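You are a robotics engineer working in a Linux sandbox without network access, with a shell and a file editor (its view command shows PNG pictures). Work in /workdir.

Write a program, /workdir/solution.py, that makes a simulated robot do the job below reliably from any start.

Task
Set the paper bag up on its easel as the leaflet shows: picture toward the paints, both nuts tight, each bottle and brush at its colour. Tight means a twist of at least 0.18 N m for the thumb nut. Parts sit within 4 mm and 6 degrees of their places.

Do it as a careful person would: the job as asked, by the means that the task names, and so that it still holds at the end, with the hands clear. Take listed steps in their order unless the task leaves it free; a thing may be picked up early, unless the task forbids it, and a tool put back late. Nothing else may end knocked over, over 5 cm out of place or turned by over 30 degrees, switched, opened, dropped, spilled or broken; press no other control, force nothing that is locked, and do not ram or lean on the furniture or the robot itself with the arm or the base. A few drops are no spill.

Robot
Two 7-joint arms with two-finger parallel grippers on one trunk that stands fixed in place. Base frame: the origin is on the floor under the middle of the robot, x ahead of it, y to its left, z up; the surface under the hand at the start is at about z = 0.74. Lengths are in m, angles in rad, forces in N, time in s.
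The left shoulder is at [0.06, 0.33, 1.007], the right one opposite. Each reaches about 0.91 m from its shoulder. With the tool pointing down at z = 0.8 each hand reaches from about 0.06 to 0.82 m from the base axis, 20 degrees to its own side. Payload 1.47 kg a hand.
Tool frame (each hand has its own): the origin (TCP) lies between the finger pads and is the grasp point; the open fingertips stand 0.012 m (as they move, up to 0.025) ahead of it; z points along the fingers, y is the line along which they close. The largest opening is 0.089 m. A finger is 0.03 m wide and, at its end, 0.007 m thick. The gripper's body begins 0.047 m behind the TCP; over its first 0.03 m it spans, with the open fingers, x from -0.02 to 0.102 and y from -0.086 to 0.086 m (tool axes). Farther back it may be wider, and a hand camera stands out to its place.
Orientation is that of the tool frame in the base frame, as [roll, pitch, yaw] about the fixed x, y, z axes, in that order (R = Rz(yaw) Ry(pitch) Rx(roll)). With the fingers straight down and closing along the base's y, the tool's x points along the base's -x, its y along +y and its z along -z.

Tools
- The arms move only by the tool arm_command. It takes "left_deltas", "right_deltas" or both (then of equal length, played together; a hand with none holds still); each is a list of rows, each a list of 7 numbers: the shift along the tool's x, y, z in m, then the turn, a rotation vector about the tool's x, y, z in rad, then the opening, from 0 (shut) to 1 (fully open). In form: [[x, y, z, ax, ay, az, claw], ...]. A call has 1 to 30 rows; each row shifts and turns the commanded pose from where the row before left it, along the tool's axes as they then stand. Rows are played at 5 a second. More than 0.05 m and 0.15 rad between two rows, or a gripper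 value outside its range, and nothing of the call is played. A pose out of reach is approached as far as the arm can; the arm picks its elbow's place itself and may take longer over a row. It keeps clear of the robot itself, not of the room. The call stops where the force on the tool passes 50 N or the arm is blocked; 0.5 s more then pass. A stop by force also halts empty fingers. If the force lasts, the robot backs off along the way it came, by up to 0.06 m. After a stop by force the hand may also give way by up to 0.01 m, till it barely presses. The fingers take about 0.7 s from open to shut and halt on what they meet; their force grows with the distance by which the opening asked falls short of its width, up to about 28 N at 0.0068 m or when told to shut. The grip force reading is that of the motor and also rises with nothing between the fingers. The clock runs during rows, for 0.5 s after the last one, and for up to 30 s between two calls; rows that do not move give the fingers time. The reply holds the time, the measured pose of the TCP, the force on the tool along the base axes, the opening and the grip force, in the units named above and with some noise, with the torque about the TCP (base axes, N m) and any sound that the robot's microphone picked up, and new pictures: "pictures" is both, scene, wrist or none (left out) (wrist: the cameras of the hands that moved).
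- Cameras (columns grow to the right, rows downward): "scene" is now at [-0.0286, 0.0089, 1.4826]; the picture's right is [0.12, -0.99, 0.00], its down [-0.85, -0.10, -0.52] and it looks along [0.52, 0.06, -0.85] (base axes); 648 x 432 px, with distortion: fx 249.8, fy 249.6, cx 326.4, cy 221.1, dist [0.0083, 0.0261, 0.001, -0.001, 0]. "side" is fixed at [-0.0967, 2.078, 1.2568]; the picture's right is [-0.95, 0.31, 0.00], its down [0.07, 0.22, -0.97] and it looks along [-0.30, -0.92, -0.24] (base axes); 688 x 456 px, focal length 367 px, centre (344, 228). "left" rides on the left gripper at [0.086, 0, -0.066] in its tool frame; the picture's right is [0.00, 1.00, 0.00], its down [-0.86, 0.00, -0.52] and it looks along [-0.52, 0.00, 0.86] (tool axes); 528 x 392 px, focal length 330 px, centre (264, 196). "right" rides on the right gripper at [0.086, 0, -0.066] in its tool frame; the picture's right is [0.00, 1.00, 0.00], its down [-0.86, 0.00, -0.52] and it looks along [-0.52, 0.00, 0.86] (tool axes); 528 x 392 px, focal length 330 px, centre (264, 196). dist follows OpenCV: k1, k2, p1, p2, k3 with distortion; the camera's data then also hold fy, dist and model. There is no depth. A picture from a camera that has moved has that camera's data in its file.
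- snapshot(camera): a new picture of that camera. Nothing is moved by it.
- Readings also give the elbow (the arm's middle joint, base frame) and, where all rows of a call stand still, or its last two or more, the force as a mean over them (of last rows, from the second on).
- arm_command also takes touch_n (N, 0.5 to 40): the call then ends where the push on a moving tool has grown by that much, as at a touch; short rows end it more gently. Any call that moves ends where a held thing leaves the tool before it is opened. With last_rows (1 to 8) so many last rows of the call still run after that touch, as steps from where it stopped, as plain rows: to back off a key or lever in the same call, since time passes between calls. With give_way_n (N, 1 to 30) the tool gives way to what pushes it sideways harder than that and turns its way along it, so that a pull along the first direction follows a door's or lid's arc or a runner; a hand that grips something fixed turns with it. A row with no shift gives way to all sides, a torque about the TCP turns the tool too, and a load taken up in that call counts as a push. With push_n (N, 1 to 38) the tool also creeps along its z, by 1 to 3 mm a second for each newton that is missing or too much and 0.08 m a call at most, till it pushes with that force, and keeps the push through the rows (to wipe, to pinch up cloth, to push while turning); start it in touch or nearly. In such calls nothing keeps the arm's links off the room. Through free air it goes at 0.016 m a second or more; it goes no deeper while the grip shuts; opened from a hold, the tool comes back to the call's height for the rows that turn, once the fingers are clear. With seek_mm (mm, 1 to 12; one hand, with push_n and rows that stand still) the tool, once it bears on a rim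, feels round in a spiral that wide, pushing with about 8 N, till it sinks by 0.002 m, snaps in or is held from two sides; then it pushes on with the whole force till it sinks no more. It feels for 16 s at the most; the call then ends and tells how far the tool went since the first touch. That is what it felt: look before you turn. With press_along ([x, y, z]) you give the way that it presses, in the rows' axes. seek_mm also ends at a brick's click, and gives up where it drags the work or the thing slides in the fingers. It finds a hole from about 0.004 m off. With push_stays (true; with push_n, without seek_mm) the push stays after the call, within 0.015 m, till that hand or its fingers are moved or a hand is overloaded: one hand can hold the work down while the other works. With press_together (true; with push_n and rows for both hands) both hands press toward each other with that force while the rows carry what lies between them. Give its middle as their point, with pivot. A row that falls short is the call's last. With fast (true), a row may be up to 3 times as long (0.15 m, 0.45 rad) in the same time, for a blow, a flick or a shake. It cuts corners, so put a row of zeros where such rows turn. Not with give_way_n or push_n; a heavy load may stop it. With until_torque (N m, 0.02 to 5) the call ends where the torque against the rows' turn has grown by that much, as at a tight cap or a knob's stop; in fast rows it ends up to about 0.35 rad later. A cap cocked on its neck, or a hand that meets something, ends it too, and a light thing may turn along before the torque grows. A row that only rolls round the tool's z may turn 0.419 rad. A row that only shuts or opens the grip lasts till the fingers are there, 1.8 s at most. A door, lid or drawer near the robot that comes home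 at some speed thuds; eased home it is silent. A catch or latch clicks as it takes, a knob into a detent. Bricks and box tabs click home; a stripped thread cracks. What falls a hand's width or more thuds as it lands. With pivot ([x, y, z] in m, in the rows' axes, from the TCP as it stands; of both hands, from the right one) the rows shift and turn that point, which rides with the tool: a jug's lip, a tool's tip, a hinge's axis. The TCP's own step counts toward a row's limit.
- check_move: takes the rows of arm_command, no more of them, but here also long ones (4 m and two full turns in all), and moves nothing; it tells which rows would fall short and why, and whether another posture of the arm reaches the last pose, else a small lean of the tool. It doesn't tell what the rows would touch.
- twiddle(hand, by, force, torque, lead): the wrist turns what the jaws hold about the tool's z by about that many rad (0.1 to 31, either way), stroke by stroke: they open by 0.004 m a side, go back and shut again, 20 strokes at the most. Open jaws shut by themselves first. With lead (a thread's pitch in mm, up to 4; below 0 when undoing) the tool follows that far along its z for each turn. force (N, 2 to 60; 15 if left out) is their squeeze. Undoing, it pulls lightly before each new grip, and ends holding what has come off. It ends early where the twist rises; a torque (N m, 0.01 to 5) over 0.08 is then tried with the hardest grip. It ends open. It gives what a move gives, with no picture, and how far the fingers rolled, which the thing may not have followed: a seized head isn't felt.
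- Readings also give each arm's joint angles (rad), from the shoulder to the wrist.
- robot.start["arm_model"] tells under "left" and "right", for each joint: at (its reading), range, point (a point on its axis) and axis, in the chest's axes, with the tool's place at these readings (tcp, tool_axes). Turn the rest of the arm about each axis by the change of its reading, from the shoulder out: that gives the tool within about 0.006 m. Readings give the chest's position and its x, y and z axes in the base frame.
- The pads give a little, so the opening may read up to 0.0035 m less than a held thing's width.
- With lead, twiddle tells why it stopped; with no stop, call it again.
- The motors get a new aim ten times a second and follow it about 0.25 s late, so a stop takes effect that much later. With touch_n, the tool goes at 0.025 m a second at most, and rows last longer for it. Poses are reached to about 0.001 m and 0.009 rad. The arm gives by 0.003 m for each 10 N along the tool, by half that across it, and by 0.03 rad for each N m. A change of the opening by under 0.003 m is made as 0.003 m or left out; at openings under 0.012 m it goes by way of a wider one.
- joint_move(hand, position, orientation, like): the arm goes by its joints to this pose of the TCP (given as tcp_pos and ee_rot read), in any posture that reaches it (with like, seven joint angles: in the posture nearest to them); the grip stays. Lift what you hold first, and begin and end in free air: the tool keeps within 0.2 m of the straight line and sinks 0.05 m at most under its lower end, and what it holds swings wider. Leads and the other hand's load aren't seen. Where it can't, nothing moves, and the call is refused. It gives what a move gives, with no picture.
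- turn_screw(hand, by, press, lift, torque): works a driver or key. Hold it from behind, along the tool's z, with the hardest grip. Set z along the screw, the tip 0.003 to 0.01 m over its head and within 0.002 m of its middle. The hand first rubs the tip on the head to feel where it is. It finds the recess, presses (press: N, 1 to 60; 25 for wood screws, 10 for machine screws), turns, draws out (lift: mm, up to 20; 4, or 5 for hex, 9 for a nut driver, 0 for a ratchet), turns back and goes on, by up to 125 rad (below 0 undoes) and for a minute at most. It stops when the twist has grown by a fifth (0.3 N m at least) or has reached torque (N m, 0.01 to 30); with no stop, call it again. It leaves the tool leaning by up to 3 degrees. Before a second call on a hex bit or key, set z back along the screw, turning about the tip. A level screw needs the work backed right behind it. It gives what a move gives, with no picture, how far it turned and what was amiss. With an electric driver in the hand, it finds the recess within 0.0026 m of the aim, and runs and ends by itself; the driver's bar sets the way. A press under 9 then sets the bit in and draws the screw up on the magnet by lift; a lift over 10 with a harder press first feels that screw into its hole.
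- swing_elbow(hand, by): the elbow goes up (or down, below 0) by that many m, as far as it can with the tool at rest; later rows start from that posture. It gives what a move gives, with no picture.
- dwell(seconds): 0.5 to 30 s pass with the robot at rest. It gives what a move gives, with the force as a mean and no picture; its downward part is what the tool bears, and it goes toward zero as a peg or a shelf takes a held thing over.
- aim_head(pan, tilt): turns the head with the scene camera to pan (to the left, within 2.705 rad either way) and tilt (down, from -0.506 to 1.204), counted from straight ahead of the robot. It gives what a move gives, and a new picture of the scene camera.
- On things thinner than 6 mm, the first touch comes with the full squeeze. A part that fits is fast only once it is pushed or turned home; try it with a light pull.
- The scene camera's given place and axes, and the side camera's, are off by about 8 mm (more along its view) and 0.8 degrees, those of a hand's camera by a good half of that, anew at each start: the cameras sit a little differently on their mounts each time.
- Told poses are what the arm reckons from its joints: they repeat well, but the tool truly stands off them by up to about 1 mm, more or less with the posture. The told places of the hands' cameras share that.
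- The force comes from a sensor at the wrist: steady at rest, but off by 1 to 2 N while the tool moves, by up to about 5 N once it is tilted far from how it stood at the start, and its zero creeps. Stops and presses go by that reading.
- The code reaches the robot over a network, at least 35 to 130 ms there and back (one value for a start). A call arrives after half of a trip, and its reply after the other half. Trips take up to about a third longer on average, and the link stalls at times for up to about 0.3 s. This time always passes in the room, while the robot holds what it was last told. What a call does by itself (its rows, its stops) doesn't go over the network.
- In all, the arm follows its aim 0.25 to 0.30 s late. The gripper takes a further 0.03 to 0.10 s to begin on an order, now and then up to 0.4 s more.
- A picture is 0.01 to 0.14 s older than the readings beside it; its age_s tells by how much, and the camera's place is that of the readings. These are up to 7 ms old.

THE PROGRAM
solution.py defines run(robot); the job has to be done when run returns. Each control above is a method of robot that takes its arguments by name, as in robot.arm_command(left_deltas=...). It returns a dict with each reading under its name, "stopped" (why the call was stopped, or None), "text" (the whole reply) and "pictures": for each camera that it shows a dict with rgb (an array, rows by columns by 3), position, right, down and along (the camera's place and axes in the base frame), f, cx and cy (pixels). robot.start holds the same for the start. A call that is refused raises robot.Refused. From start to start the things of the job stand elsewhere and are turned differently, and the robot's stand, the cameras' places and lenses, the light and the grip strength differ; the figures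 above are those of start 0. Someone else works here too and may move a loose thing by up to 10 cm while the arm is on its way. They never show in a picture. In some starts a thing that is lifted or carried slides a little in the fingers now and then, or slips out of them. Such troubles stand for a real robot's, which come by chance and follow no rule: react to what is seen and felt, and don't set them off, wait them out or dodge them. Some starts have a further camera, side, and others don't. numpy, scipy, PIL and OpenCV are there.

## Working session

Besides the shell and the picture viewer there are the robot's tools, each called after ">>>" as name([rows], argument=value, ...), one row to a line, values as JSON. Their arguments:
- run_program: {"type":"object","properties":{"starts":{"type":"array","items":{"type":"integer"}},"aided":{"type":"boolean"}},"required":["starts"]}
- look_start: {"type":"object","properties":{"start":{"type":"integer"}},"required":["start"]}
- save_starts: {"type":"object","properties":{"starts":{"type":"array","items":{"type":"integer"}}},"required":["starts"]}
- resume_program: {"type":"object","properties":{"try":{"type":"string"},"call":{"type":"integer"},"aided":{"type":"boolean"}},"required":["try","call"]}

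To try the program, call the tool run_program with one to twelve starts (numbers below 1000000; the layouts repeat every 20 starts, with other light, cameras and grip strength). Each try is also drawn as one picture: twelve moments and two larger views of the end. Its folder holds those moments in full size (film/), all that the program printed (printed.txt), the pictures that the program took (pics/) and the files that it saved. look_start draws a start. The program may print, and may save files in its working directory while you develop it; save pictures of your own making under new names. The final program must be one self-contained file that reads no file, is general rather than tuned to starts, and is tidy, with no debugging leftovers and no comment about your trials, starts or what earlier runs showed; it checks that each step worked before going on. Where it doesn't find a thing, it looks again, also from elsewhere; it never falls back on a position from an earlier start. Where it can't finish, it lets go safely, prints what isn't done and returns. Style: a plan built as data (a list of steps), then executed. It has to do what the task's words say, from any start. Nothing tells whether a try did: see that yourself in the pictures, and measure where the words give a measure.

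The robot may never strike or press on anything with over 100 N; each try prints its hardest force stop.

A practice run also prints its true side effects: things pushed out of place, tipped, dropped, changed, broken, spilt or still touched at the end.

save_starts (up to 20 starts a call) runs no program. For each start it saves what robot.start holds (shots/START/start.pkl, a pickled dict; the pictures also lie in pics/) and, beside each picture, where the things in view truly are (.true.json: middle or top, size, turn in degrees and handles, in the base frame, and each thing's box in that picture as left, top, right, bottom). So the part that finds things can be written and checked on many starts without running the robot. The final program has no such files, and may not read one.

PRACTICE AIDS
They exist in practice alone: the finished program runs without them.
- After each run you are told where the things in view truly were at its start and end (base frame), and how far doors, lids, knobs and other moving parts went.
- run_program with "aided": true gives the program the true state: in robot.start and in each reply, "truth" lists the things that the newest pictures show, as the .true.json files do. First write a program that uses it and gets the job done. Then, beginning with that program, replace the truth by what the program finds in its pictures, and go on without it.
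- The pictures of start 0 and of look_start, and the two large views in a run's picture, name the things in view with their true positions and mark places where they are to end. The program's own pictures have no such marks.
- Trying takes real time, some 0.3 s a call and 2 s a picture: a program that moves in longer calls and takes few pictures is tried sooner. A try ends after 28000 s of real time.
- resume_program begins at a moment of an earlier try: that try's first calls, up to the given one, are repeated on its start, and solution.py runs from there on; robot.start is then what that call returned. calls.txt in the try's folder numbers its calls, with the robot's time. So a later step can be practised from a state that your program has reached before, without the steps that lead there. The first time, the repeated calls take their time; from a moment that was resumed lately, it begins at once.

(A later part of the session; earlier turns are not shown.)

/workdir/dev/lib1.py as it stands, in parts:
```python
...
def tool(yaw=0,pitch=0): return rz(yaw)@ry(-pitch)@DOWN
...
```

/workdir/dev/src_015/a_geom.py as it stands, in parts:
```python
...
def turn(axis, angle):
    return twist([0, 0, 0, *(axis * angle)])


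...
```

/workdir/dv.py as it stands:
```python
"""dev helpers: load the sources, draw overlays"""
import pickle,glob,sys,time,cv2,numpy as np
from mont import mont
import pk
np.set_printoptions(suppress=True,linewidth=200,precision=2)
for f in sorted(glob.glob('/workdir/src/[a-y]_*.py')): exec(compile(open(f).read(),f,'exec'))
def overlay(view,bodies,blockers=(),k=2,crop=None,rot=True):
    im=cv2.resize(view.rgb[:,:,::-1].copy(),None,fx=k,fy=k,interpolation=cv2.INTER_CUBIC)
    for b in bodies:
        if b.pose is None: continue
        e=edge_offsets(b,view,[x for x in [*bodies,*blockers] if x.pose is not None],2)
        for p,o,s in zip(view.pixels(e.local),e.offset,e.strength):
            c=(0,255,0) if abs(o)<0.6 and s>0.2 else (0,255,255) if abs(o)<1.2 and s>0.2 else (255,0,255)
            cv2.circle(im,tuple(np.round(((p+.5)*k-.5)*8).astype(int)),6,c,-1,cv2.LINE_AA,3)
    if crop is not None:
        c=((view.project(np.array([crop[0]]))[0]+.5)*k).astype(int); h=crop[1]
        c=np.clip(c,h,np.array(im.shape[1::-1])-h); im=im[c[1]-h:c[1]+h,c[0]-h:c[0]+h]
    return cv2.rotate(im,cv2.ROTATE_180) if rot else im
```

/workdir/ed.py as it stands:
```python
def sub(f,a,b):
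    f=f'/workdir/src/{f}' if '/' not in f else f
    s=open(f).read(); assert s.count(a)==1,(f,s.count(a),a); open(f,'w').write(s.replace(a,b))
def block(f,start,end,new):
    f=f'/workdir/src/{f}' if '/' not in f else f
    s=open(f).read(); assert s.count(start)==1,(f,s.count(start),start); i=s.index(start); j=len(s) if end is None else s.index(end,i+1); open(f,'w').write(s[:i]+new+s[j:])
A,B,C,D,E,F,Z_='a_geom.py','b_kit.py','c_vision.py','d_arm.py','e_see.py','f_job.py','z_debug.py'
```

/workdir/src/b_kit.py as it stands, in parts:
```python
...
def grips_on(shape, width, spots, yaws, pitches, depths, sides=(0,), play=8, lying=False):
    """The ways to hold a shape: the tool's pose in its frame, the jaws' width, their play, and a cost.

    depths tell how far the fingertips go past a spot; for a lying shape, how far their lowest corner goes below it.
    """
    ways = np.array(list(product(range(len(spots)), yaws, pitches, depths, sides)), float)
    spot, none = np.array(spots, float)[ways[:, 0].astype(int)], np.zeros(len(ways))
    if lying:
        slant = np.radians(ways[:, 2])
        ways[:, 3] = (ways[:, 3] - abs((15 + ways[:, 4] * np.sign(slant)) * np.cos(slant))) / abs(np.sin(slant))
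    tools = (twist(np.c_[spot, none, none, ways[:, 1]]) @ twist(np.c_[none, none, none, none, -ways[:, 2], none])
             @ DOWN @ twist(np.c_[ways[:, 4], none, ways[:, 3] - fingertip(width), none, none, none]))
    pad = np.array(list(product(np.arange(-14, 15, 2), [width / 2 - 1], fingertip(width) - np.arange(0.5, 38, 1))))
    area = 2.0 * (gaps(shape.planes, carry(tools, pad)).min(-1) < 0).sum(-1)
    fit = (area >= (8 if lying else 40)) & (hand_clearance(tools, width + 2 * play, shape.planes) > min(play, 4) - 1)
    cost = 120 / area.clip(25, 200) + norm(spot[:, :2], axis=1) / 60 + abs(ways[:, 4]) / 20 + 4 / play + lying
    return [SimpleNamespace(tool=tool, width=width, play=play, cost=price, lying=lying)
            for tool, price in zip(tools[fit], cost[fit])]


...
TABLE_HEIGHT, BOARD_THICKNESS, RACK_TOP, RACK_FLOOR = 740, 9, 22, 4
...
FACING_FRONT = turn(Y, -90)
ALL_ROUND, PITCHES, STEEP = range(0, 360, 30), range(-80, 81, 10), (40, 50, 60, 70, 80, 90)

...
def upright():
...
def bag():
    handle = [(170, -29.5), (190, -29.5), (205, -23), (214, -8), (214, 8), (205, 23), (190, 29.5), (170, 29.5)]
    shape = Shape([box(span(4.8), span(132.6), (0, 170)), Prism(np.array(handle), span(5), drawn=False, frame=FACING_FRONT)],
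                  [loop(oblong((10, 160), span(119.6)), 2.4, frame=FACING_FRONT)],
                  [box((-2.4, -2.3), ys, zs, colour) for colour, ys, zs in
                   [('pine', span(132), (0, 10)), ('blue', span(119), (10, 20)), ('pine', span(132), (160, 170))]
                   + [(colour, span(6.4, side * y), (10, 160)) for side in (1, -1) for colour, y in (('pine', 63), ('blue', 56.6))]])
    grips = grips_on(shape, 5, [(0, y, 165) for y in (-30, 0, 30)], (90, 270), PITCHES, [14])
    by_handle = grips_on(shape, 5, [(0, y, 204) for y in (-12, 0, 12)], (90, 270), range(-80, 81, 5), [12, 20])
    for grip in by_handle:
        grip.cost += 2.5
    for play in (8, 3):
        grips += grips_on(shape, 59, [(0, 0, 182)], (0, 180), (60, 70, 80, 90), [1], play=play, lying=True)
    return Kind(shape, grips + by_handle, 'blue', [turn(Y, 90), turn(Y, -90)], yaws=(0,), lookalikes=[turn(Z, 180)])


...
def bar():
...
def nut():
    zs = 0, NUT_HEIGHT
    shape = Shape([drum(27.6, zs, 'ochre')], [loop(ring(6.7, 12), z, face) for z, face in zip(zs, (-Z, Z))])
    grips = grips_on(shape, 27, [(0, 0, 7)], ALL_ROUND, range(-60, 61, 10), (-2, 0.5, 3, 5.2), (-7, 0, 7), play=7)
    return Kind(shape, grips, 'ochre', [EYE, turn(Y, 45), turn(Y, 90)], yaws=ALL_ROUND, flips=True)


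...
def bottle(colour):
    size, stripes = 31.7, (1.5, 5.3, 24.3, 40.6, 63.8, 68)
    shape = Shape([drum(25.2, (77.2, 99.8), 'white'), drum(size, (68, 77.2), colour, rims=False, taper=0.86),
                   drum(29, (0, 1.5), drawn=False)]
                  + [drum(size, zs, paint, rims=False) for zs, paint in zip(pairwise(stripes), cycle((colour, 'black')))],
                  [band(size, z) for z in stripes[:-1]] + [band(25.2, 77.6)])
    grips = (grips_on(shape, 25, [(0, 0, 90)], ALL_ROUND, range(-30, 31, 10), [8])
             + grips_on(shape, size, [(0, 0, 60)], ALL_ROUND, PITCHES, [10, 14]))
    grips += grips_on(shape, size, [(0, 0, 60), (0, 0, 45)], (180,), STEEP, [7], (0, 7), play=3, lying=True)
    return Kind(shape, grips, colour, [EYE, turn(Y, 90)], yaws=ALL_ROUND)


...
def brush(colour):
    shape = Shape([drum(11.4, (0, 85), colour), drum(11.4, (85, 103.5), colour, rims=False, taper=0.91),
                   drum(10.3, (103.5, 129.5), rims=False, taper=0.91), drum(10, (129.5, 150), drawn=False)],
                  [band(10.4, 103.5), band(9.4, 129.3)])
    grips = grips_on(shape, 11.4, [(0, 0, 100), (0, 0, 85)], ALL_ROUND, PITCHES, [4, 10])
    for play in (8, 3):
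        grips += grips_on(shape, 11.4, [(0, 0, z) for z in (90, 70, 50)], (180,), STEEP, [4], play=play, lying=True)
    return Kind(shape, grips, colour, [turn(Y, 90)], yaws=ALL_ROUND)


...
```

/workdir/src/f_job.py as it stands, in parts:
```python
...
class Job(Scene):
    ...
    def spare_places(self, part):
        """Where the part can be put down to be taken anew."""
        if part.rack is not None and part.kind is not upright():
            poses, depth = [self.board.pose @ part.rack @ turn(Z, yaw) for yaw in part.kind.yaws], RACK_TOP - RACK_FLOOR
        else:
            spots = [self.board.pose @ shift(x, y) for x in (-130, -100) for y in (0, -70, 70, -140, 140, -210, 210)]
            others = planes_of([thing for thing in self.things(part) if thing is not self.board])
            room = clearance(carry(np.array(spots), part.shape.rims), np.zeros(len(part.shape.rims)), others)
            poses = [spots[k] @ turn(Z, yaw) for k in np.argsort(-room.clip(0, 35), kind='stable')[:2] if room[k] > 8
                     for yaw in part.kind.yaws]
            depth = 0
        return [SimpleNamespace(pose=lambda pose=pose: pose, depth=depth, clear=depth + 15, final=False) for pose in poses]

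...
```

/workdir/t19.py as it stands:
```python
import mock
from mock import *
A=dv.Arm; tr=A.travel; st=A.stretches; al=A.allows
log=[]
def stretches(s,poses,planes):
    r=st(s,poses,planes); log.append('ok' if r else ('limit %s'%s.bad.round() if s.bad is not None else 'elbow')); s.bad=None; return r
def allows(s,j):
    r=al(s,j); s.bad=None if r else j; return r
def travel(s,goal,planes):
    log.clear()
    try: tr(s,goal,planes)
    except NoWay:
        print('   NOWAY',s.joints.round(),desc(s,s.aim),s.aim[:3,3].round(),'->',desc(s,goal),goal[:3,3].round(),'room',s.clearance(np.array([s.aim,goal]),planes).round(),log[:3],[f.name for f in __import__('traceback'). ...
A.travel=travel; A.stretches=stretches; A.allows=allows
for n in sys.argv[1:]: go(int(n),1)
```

View /workdir/start0/pics/000_scene.png

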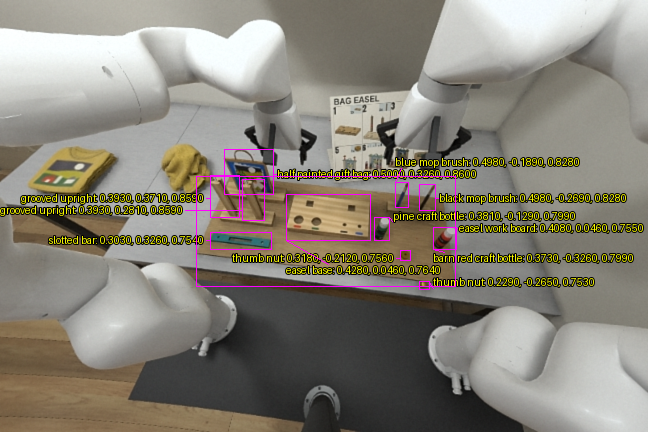

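```bash
cd /workdir && cat > /tmp/e1.py <<'EOF'
from ed import *
sub(B,"abs((15 + ways[:, 4] * np.sign(slant)) * np.cos(slant))","abs((15 - ways[:, 4] * np.sign(slant)) * np.cos(slant))")
sub(B,"ALL_ROUND, PITCHES, STEEP = range(0, 360, 30), range(-80, 81, 10), (40, 50, 60, 70, 80, 90)",
"ALL_ROUND, PITCHES, STEEP = range(0, 360, 30), range(-80, 81, 10), [*range(-90, -39, 10), *range(40, 91, 10)]")
sub(B,"grips += grips_on(shape, 59, [(0, 0, 182)], (0, 180), (60, 70, 80, 90), [1], play=play, lying=True)",
"grips += grips_on(shape, 59, [(0, 0, 188)], (0, 180), (-90, -82, 82, 90), [1], play=play, lying=True)")
sub(B,"[(0, 0, 60), (0, 0, 45)], (180,), STEEP, [7], (0, 7), play=3, lying=True)","[(0, 0, 60), (0, 0, 45)], (0, 180), STEEP, [7], (-7, 0, 7), play=3, lying=True)")
sub(B,"for z in (90, 70, 50)], (180,), STEEP","for z in (90, 70, 50)], (0, 180), STEEP")
sub(F,"""part.rack @ turn(Z, yaw) for yaw in part.kind.yaws], RACK_TOP""","""part.rack @ turn(Z, yaw) for yaw in {*part.kind.yaws, 180}], RACK_TOP""")
EOF
python /tmp/e1.py 2>&1 || PYTHONPATH=. python /tmp/e1.py
sed -i 's/def travel(s,goal,planes):/def travel(s,goal,planes,risk=None):/; s/try: tr(s,goal,planes)/try: tr(s,goal,planes,risk)/' t19.py
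cat > t24.py <<'EOF'
from dv import *
for k in (upright(),bag(),bar(),nut(),bottle('red'),brush('blue')):
    print(k.colour,len(k.grips),sum(g.lying for g in k.grips))
for g in bag().grips:
    if g.lying: print(g.tool[:3,2],g.tool[:3,0],g.tool[:3,3],g.play,g.cost)
EOF
python t24.py; (python t19.py 0 17 > /tmp/m1.txt 2>&1 &  python t19.py 18 3 > /tmp/m2.txt 2>&1; wait); cat /tmp/m1.txt /tmp/m2.txt | cut -c1-200
```

```text
pine 516 368
blue 472 12
teal 926 0
ochre 1768 0
red 632 140
blue 852 144
[-0.99  0.   -0.14] [-0.14  0.    0.99] [ 22.02   0.   191.09] 8 6.3
[ 0.99  0.   -0.14] [-0.14  0.   -0.99] [-22.02   0.   191.09] 8 6.3
[ 0.99 -0.   -0.14] [ 0.14 -0.    0.99] [-22.02   0.   191.09] 8 6.3
[-0.99  0.   -0.14] [ 0.14 -0.   -0.99] [ 22.02  -0.   191.09] 8 6.3
[-1.  0. -0.] [-0.  0.  1.] [ 20.14   0.   188.  ] 3 3.833333333333333
[-0.99  0.   -0.14] [-0.14  0.    0.99] [ 22.02   0.   191.09] 3 7.133333333333333
[ 0.99  0.   -0.14] [-0.14  0.   -0.99] [-22.02   0.   191.09] 3 7.133333333333333
[ 1.  0. -0.] [-0.  0. -1.] [-20.14   0.   188.  ] 3 4.333333333333333
[ 1. -0. -0.] [ 0. -0.  1.] [-20.14   0.   188.  ] 3 4.333333333333333
[ 0.99 -0.   -0.14] [ 0.14 -0.    0.99] [-22.02   0.   191.09] 3 7.133333333333333
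[-0.99  0.   -0.14] [ 0.14 -0.   -0.99] [ 22.02  -0.   191.09] 3 7.133333333333333
[-1.  0. -0.] [ 0. -0. -1.] [ 20.14  -0.   188.  ] 3 3.833333333333333
  right upright: pick l tilt 0 cam [-0. -1.  0.] slack 335 roll -82 bend 58 at [  0.   0. 157.] w 24 back [  0.   0. -68.] 5s
      place l tilt 0 cam [-0. -1. -0.] slack 139 roll -48 bend 68 final  0.1
      watch right upright  r tilt 18 cam [-0.8  0.5 -0.3] slack 360 roll -88 bend 38 along [ 0.7 -0.3 -0.7]
  left upright: pick l tilt 0 cam [ 1. -0.  0.] slack 336 roll -7 bend 58 at [  0.   0. 157.] w 24 back [  0.   0. -68.] 5s
      place l tilt 0 cam [ 1. -0.  0.] slack 213 roll 28 bend 64 final  0.2
      watch left upright  r tilt 36 cam [ 0.7 -0.5  0.5] slack 294 roll 127 bend 38 along [ 0.1  0.3 -1. ]
  bag: pick l tilt 0 cam [0. 1. 0.] slack 248 roll 91 bend 56 at [  0.   0. 151.] w 5 back [  0.   0. -76.] 6s
      place l tilt 0 cam [0. 1. 0.] slack 73 roll 125 bend 96 final  0.1
      watch bag  r tilt 18 cam [-0.8  0.5 -0.3] slack 214 roll -89 bend 68 along [ 0.7 -0.3 -0.7]
  bar: pick l tilt 20 cam [0.  0.9 0.3] slack 454 roll 133 bend 36 at [-0. -1.  6.] w 28 back [  0.   0. -55.] 8s
      place l tilt 20 cam [0.  0.9 0.3] slack 96 roll 134 bend 92 final  0.5
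      watch bar  r tilt 36 cam [-0.5  0.9  0. ] slack 331 roll -47 bend 40 along [ 0.7 -0.2 -0.7]
  left nut: pick l tilt 0 cam [ 0.9 -0.5  0. ] slack 124 roll 35 bend 46 at [0. 0. 4.] w 27 back [ -0.   0. -55.] 11s
   NOWAY [ 60. -33.   0. 145. -27.  39. -44.] r tilt 36 cam [-0.5  0.9  0. ] slack 331 roll -47 bend 40 [ 312.   10. 1059.] -> r tilt 0 cam [0.9 0.5 0. ] slack 223 roll -57 bend 91 [ 330. -470. 1120.]
      place l tilt 0 cam [ 0.9  0.5 -0. ] slack 193 roll 58 bend 70 final  0.6
      watch left nut  r tilt 36 cam [-0.7 -0.4 -0.6] slack 254 roll -140 bend 34 along [ 0.8  0.5 -0.4]
      stroke l tilt 0 cam [-0.3  1.   0. ] slack 207 roll 133 bend 66 180
  right nut: pick r tilt 90 cam [-0.  0. -1.] slack 437 roll 24 bend 62 at [-7.  0.  2.] w 27 back [ -0.   0. -55.] 19s
   NOWAY [ -27.  -32.    0.  121.    0.   91. -117.] r tilt 0 cam [0. 1. 0.] slack 223 roll -117 bend 91 [ 330. -470. 1120.] -> r tilt 90 cam [-0.  0. -1.] slack 417 roll 10 bend 64 [ 155. -275.  760.
Trying to screw on the right nut: the right hand has no clear way
  right nut: pick r tilt 90 cam [0. 0. 1.] slack 437 roll -156 bend 62 at [-7.  0.  2.] w 27 back [55.  0.  0.] 22s
   NOWAY [ -27.  -32.    0.  121.    0.   91. -117.] r tilt 0 cam [0. 1. 0.] slack 223 roll -117 bend 91 [ 330. -470. 1120.] -> r tilt 90 cam [0. 0. 1.] slack 488 roll -164 bend 67 [ 209. -268.  815.]
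Trying to screw on the right nut: the right hand has no clear way
  right nut: pick r tilt 90 cam [-0.  0. -1.] slack 437 roll 24 bend 62 at [-7.  0.  2.] w 27 back [ -0.   0. -55.] 25s
   NOWAY [ -27.  -32.    0.  121.    0.   91. -117.] r tilt 0 cam [0. 1. 0.] slack 223 roll -117 bend 91 [ 330. -470. 1120.] -> r tilt 90 cam [-0.  0. -1.] slack 417 roll 10 bend 64 [ 155. -275.  760.
Trying to screw on the right nut: the right hand has no clear way
  right nut: pick r tilt 90 cam [0. 0. 1.] slack 437 roll -156 bend 62 at [-7.  0.  2.] w 27 back [55.  0.  0.] 28s
   NOWAY [ -27.  -32.    0.  121.    0.   91. -117.] r tilt 0 cam [0. 1. 0.] slack 223 roll -117 bend 91 [ 330. -470. 1120.] -> r tilt 90 cam [0. 0. 1.] slack 488 roll -164 bend 67 [ 209. -268.  815.]
Trying to screw on the right nut: the right hand has no clear way
  right nut: pick r tilt 90 cam [-0.  0. -1.] slack 437 roll 24 bend 62 at [-7.  0.  2.] w 27 back [ -0.   0. -55.] 30s
   NOWAY [ -27.  -32.    0.  121.    0.   91. -117.] r tilt 0 cam [0. 1. 0.] slack 223 roll -117 bend 91 [ 330. -470. 1120.] -> r tilt 90 cam [-0.  0. -1.] slack 417 roll 10 bend 64 [ 155. -275.  760.
Trying to screw on the right nut: the right hand has no clear way
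  red bottle: pick r tilt 10 cam [ 0.   1.  -0.2] slack 398 roll -72 bend 38 at [-0. -2. 50.] w 31.7 back [  0.   0. -65.] 32s
      place r tilt 10 cam [-1.   0.  -0.2] slack 158 roll -115 bend 47 final  0.4
      watch red bottle  l tilt 36 cam [-0.9  0.5  0. ] slack 251 roll 125 bend 72 along [ 0.2 -0.7 -0.7]
  green bottle: pick r tilt 10 cam [-0.9  0.5 -0.2] slack 350 roll -103 bend 38 at [ 1. -1. 82.] w 25 back [  0.   0. -55.] 35s
      place r tilt 10 cam [-1.   0.  -0.2] slack 199 roll -119 bend 47 final  0.4
      watch green bottle  l tilt 36 cam [ 0.4  0.7 -0.6] slack 229 roll 45 bend 71 along [-0.5 -0.8 -0.4]
  black brush: pick r tilt 10 cam [-0.5  0.9 -0.2] slack 282 roll -98 bend 42 at [ 1. -2. 90.] w 11.4 back [  0.   0. -73.] 37s
      place r tilt 10 cam [-1.  -0.  -0.2] slack 268 roll -126 bend 44 final  0.4
      watch black brush  l tilt 36 cam [-0.5  0.7 -0.5] slack 421 roll 117 bend 39 along [ 0.3 -0.9 -0.4]
  blue brush: pick r tilt 10 cam [-0.9  0.5 -0.2] slack 279 roll -120 bend 39 at [ 1. -0. 96.] w 11.4 back [  0.   0. -67.] 39s
      place r tilt 10 cam [-0.5  0.9 -0.2] slack 254 roll -70 bend 57 final  1.2
      watch blue brush NONE l tilt 0 cam [-0.9  0.5  0. ] slack 214 roll 109 bend 90 along [ 0.4 -0.3 -0.9]
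Not done: screw on the right nut.
start 0 robot time 630 calls 253 cpu 41 swings 0 jm 12 j2 57 limits set() elbow y rel -539
  right upright: pick l tilt 0 cam [-0. -1.  0.] slack 293 roll -83 bend 57 at [  0.   0. 157.] w 24 back [  0.   0. -68.] 1s
      place l tilt 0 cam [-0. -1.  0.] slack 104 roll -52 bend 71 final  0.1
      watch right upright  r tilt 18 cam [-0.8  0.5 -0.3] slack 331 roll -94 bend 36 along [ 0.7 -0.3 -0.7]
  left upright: pick l tilt 0 cam [ 1. -0.  0.] slack 294 roll -6 bend 57 at [  0.   0. 157.] w 24 back [  0.   0. -68.] 1s
      place l tilt 0 cam [ 1. -0.  0.] slack 174 roll 25 bend 65 final  0.2
      watch left upright  r tilt 36 cam [ 0.7 -0.5  0.5] slack 271 roll 122 bend 34 along [ 0.1  0.3 -1. ]
  bag: pick l tilt 10 cam [ 0.   1.  -0.2] slack 201 roll 80 bend 59 at [ -0.  -2. 151.] w 5 back [  0.   0. -77.] 2s
      place l tilt 10 cam [ 0.   1.  -0.2] slack 66 roll 118 bend 90 final  0.2
      watch bag  r tilt 18 cam [-0.8  0.5 -0.3] slack 194 roll -94 bend 66 along [ 0.7 -0.3 -0.7]
  bar: pick l tilt 0 cam [-0.7  0.7  0. ] slack 443 roll 136 bend 24 at [0. 0. 2.] w 28 back [  0.   0. -55.] 3s
      place l tilt 0 cam [0. 1. 0.] slack 117 roll 122 bend 76 final  0.5
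      watch bar  r tilt 36 cam [-0.8  0.5 -0.3] slack 267 roll -89 bend 38 along [ 0.8 -0.  -0.5]
  left nut: pick l tilt 0 cam [0.5 0.9 0. ] slack 237 roll 121 bend 35 at [0. 0. 4.] w 27 back [  0.   0. -55.] 5s
      place l tilt 0 cam [-0.  1.  0.] slack 155 roll 115 bend 72 final  0.6
      watch left nut  r tilt 36 cam [-0.  -0.8 -0.6] slack 153 roll 102 bend 58 along [-0.   0.9 -0.4]
      stroke l tilt 0 cam [-0.3  1.   0. ] slack 168 roll 130 bend 67 180
  right nut: pick r tilt 90 cam [-0.  0. -1.] slack 420 roll 30 bend 80 at [-7.  0.  2.] w 27 back [  0.   0. -55.] 10s
   NOWAY [-27. -32.  -0. 121.  -0.  91.  93.] r tilt 0 cam [-0.5 -0.9  0. ] slack 223 roll 93 bend 91 [ 330. -470. 1120.] -> r tilt 90 cam [-0.  0. -1.] slack 412 roll 23 bend 73 [ 207. -233.  760.] r
Trying to screw on the right nut: the right hand has no clear way
  right nut: pick r tilt 90 cam [0. 0. 1.] slack 420 roll -150 bend 80 at [-7.  0.  2.] w 27 back [ -0.   0. -55.] 13s
   NOWAY [-27. -32.  -0. 121.  -0.  91.  93.] r tilt 0 cam [-0.5 -0.9  0. ] slack 223 roll 93 bend 91 [ 330. -470. 1120.] -> r tilt 90 cam [0. 0. 1.] slack 412 roll -157 bend 73 [ 207. -233.  760.] ro
Trying to screw on the right nut: the right hand has no clear way
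  right nut: pick r tilt 90 cam [-0.  0. -1.] slack 420 roll 30 bend 80 at [-7.  0.  2.] w 27 back [  0.   0. -55.] 15s
   NOWAY [-27. -32.  -0. 121.  -0.  91.  93.] r tilt 0 cam [-0.5 -0.9  0. ] slack 223 roll 93 bend 91 [ 330. -470. 1120.] -> r tilt 90 cam [-0.  0. -1.] slack 412 roll 23 bend 73 [ 207. -233.  760.] r
Trying to screw on the right nut: the right hand has no clear way
  right nut: pick r tilt 90 cam [0. 0. 1.] slack 420 roll -150 bend 80 at [-7.  0.  2.] w 27 back [ -0.   0. -55.] 18s
   NOWAY [-27. -32.  -0. 121.  -0.  91.  93.] r tilt 0 cam [-0.5 -0.9  0. ] slack 223 roll 93 bend 91 [ 330. -470. 1120.] -> r tilt 90 cam [0. 0. 1.] slack 412 roll -157 bend 73 [ 207. -233.  760.] ro
Trying to screw on the right nut: the right hand has no clear way
  right nut: pick r tilt 90 cam [-0.  0. -1.] slack 420 roll 30 bend 80 at [-7.  0.  2.] w 27 back [  0.   0. -55.] 20s
   NOWAY [-27. -32.  -0. 121.  -0.  91.  93.] r tilt 0 cam [-0.5 -0.9  0. ] slack 223 roll 93 bend 91 [ 330. -470. 1120.] -> r tilt 90 cam [-0.  0. -1.] slack 412 roll 23 bend 73 [ 207. -233.  760.] r
Trying to screw on the right nut: the right hand has no clear way
  red bottle: pick r tilt 10 cam [ 0.9 -0.5  0.2] slack 404 roll 49 bend 34 at [ 1. -1. 82.] w 25 back [ -0.   0. -55.] 22s
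      place r tilt 10 cam [0.9 0.5 0.2] slack 140 roll 25 bend 47 final  0.5
      watch red bottle  l tilt 36 cam [-0.9  0.4 -0.3] slack 345 roll 118 bend 61 along [ 0.4 -0.7 -0.5]
  green bottle: pick r tilt 10 cam [-0.9  0.5 -0.2] slack 347 roll -116 bend 35 at [ 1. -1. 82.] w 25 back [  0.   0. -55.] 25s
      place r tilt 10 cam [-1.   0.  -0.2] slack 171 roll -124 bend 48 final  0.4
      watch green bottle  l tilt 36 cam [-0.4  0.7 -0.6] slack 449 roll 91 bend 31 along [ 0.5 -0.8 -0.4]
  black brush: pick r tilt 10 cam [-0.9  0.5 -0.2] slack 256 roll -133 bend 37 at [ 2. -1. 90.] w 11.4 back [  0.  -0. -73.] 27s
      place r tilt 10 cam [-1.   0.  -0.2] slack 235 roll -131 bend 44 final  0.4
      watch black brush  l tilt 36 cam [-0.5  0.7 -0.5] slack 376 roll 111 bend 41 along [ 0.3 -0.9 -0.4]
  blue brush: pick r tilt 10 cam [-0.9  0.5 -0.2] slack 234 roll -123 bend 41 at [ 1. -0. 96.] w 11.4 back [  0.  -0. -67.] 28s
      place r tilt 10 cam [-0.5  0.9 -0.2] slack 220 roll -74 bend 57 final  1.2
      watch blue brush  l tilt 36 cam [-0.4 -0.9 -0.3] slack 250 roll -16 bend 45 along [ 0.7  0.4 -0.5]
Not done: screw on the right nut.
start 17 robot time 627 calls 254 cpu 29 swings 0 jm 8 j2 51 limits set() elbow y rel -525
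  right upright: pick l tilt 0 cam [-0. -1.  0.] slack 206 roll -90 bend 58 at [  0.   0. 157.] w 24 back [  0.   0. -68.] 5s
      place l tilt 0 cam [-0. -1. -0.] slack 52 roll -61 bend 77 final  0.1
      watch right upright  r tilt 18 cam [-0.8  0.5 -0.3] slack 230 roll -99 bend 37 along [ 0.7 -0.3 -0.7]
  left upright: pick l tilt 0 cam [ 1. -0.  0.] slack 198 roll -11 bend 59 at [  0.   0. 157.] w 24 back [  0.   0. -68.] 5s
      place l tilt 0 cam [ 1. -0.  0.] slack 105 roll 16 bend 70 final  0.2
      watch left upright  r tilt 36 cam [ 0.7 -0.5  0.5] slack 179 roll 113 bend 34 along [ 0.1  0.3 -1. ]
  bag: pick l tilt 20 cam [ 0.   0.9 -0.3] slack 96 roll 70 bend 71 at [ -0.  -5. 152.] w 5 back [  0.   0. -76.] 6s
      place l tilt 20 cam [ 0.   0.9 -0.3] slack 28 roll 107 bend 93 final  0.3
      watch bag  r tilt 18 cam [-0.8  0.5 -0.3] slack 112 roll -100 bend 67 along [ 0.7 -0.3 -0.7]
  bar: pick l tilt 0 cam [0. 1. 0.] slack 329 roll 83 bend 28 at [0. 0. 2.] w 28 back [  0.   0. -55.] 7s
      place l tilt 0 cam [ 0.  1. -0.] slack 59 roll 113 bend 82 final  0.5
      watch bar  r tilt 36 cam [-0.5  0.9  0. ] slack 232 roll -62 bend 30 along [ 0.7 -0.2 -0.7]
  left nut: pick l tilt 0 cam [0.5 0.9 0. ] slack 96 roll 117 bend 50 at [0. 0. 4.] w 27 back [  0.   0. -55.] 10s
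      place l tilt 0 cam [-0.  1. -0.] slack 88 roll 106 bend 77 final  0.6
      watch left nut  r tilt 36 cam [-0.  -0.8 -0.6] slack 56 roll 107 bend 65 along [-0.   0.9 -0.4]
      stroke l tilt 0 cam [-0.3  1.   0. ] slack 100 roll 121 bend 72 180
  right nut: pick r tilt 10 cam [-0.5 -0.9  0.2] slack 263 roll 139 bend 40 at [0. 0. 4.] w 27 back [  0.  -0. -55.] 17s
      place r tilt 10 cam [ 1.  -0.   0.2] slack 57 roll 36 bend 71 final  0.8
      watch right nut  l tilt 36 cam [-0.7 -0.5 -0.5] slack 270 roll -91 bend 43 along [ 0.9  0.3 -0.4]
      stroke l tilt 0 cam [-0.3  1.   0. ] slack 47 roll 134 bend 79 180
  red bottle: pick r tilt 20 cam [ 0.  -0.9 -0.3] slack 157 roll 59 bend 49 at [ 9. -0. 57.] w 31.7 back [  0.   0. -55.] 19s
      place r tilt 70 cam [ 0.3 -0.   0.9] slack 116 roll 131 bend 56 final  0.3
      watch red bottle  l tilt 36 cam [-0.9  0.5 -0. ] slack 109 roll 130 bend 80 along [ 0.2 -0.7 -0.7]
  green bottle: pick r tilt 10 cam [-0.5 -0.9 -0.2] slack 257 roll 133 bend 35 at [ 1.  1. 82.] w 25 back [  0.   0. -55.] 25s
      place r tilt 10 cam [-1.  -0.  -0.2] slack 71 roll -130 bend 59 final  0.4
      watch green bottle  l tilt 36 cam [-0.4  0.7 -0.6] slack 348 roll 77 bend 37 along [ 0.5 -0.8 -0.4]
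  black brush: pick r tilt 10 cam [-0.9  0.5 -0.2] slack 150 roll -131 bend 45 at [ 2. -1. 90.] w 11.4 back [  0.   0. -73.] 27s
      place r tilt 10 cam [-1.   0.  -0.2] slack 133 roll -136 bend 51 final  0.4
      watch black brush  l tilt 36 cam [-0.5  0.7 -0.5] slack 296 roll 101 bend 49 along [ 0.3 -0.9 -0.4]
  blue brush: pick r tilt 10 cam [-0.9  0.5 -0.2] slack 126 roll -123 bend 50 at [ 1. -0. 96.] w 11.4 back [  0.  -0. -67.] 29s
      place r tilt 10 cam [-0.5  0.9 -0.2] slack 118 roll -78 bend 64 final  1.2
      watch blue brush  l tilt 72 cam [ 0.2 -0.9  0.5] slack 283 roll 94 bend 63 along [ 0.7  0.4 -0.5]
The easel is set up.
start 18 robot time 854 calls 334 cpu 30 swings 0 jm 11 j2 57 limits set() elbow y rel -525
  right upright: pick l tilt 0 cam [-0. -1.  0.] slack 249 roll -84 bend 57 at [  0.   0. 157.] w 24 back [  0.   0. -68.] 1s
      place l tilt 0 cam [-0. -1.  0.] slack 66 roll -55 bend 75 final  0.1
      watch right upright  r tilt 18 cam [-0.8  0.5 -0.3] slack 297 roll -99 bend 35 along [ 0.7 -0.3 -0.7]
  left upright: pick l tilt 0 cam [ 1. -0.  0.] slack 249 roll -5 bend 57 at [  0.   0. 157.] w 24 back [  0.   0. -68.] 1s
      place l tilt 0 cam [ 1. -0.  0.] slack 132 roll 23 bend 68 final  0.2
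      watch left upright  r tilt 36 cam [ 0.7 -0.5  0.5] slack 244 roll 117 bend 32 along [ 0.1  0.3 -1. ]
  bag: pick l tilt 10 cam [ 0.   1.  -0.2] slack 155 roll 81 bend 62 at [ -0.  -2. 151.] w 5 back [  0.   0. -77.] 2s
      place l tilt 10 cam [ 0.   1.  -0.2] slack 31 roll 117 bend 95 final  0.2
      watch bag  r tilt 18 cam [-0.8  0.5 -0.3] slack 169 roll -99 bend 65 along [ 0.7 -0.3 -0.7]
  bar: pick l tilt 0 cam [-0.  1.  0.] slack 126 roll 89 bend 46 at [-10.   0.   2.] w 8 back [ -0.   0. -55.] 4s
      place l tilt 0 cam [ 0.  1. -0.] slack 227 roll 135 bend 37 SPARE  0.3
  bar: pick l tilt 0 cam [-0.  1. -0.] slack 235 roll 136 bend 35 at [0. 0. 2.] w 28 back [  0.   0. -55.] 5s
      place l tilt 0 cam [ 0.  1. -0.] slack 79 roll 119 bend 79 final  0.5
      watch bar  r tilt 36 cam [-0.5  0.9  0. ] slack 291 roll -62 bend 31 along [ 0.7 -0.2 -0.7]
  left nut: pick l tilt 17 cam [ 1.  -0.   0.3] slack 143 roll 88 bend 39 at [8. 0. 8.] w 27 back [  0.   0. -55.] 7s
      place l tilt 30 cam [-0.4  0.7 -0.5] slack 218 roll 119 bend 44 final  0.9
      watch left nut  r tilt 54 cam [-0.  1.  0.] slack 173 roll 15 bend 58 along [ 0.7 -0.5 -0.5]
      stroke l tilt 0 cam [-0.3  1.   0. ] slack 127 roll 128 bend 70 180
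  right nut: pick r tilt 0 cam [ 0.9 -0.5  0. ] slack 406 roll 31 bend 25 at [0. 0. 4.] w 27 back [  0.   0. -55.] 12s
      place r tilt 0 cam [ 1. -0. -0.] slack 78 roll 31 bend 78 final  0.6
      watch right nut  l tilt 36 cam [-0.7 -0.5 -0.5] slack 261 roll -80 bend 50 along [ 0.9  0.3 -0.4]
      stroke r tilt 0 cam [-1.   0.3  0. ] slack 90 roll -134 bend 73 180
  red bottle: pick r tilt 10 cam [0.  1.  0.2] slack 318 roll -94 bend 36 at [ 0.  2. 50.] w 31.7 back [  0.   0. -65.] 16s
      place r tilt 10 cam [0.9 0.5 0.2] slack 116 roll 21 bend 46 final  0.5
      watch red bottle  l tilt 36 cam [-0.4  0.7 -0.6] slack 395 roll 77 bend 38 along [ 0.5 -0.8 -0.4]
  green bottle: pick r tilt 10 cam [-0.9  0.5 -0.2] slack 309 roll -116 bend 36 at [ 1. -1. 82.] w 25 back [  0.   0. -55.] 20s
      place r tilt 10 cam [-1.   0.  -0.2] slack 140 roll -128 bend 51 final  0.4
      watch green bottle  l tilt 36 cam [-0.4  0.7 -0.6] slack 398 roll 85 bend 30 along [ 0.5 -0.8 -0.4]
  black brush: pick r tilt 10 cam [-0.5  0.9 -0.2] slack 188 roll -102 bend 47 at [ 1. -2. 90.] w 11.4 back [  0.   0. -73.] 22s
      place r tilt 10 cam [-1.  -0.  -0.2] slack 200 roll -136 bend 46 final  0.4
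      watch black brush  l tilt 36 cam [-0.5  0.7 -0.5] slack 331 roll 107 bend 43 along [ 0.3 -0.9 -0.4]
  blue brush: pick r tilt 10 cam [-0.9  0.5 -0.2] slack 188 roll -126 bend 43 at [ 1. -0. 96.] w 11.4 back [  0.   0. -67.] 24s
      place r tilt 10 cam [-0.5  0.9 -0.2] slack 184 roll -78 bend 58 final  1.2
      watch blue brush  l tilt 36 cam [-0. -1. -0.] slack 248 roll 17 bend 41 along [ 0.5  0.5 -0.7]
The easel is set up.
start 3 robot time 883 calls 349 cpu 25 swings 0 jm 13 j2 56 limits set() elbow y rel -539
```

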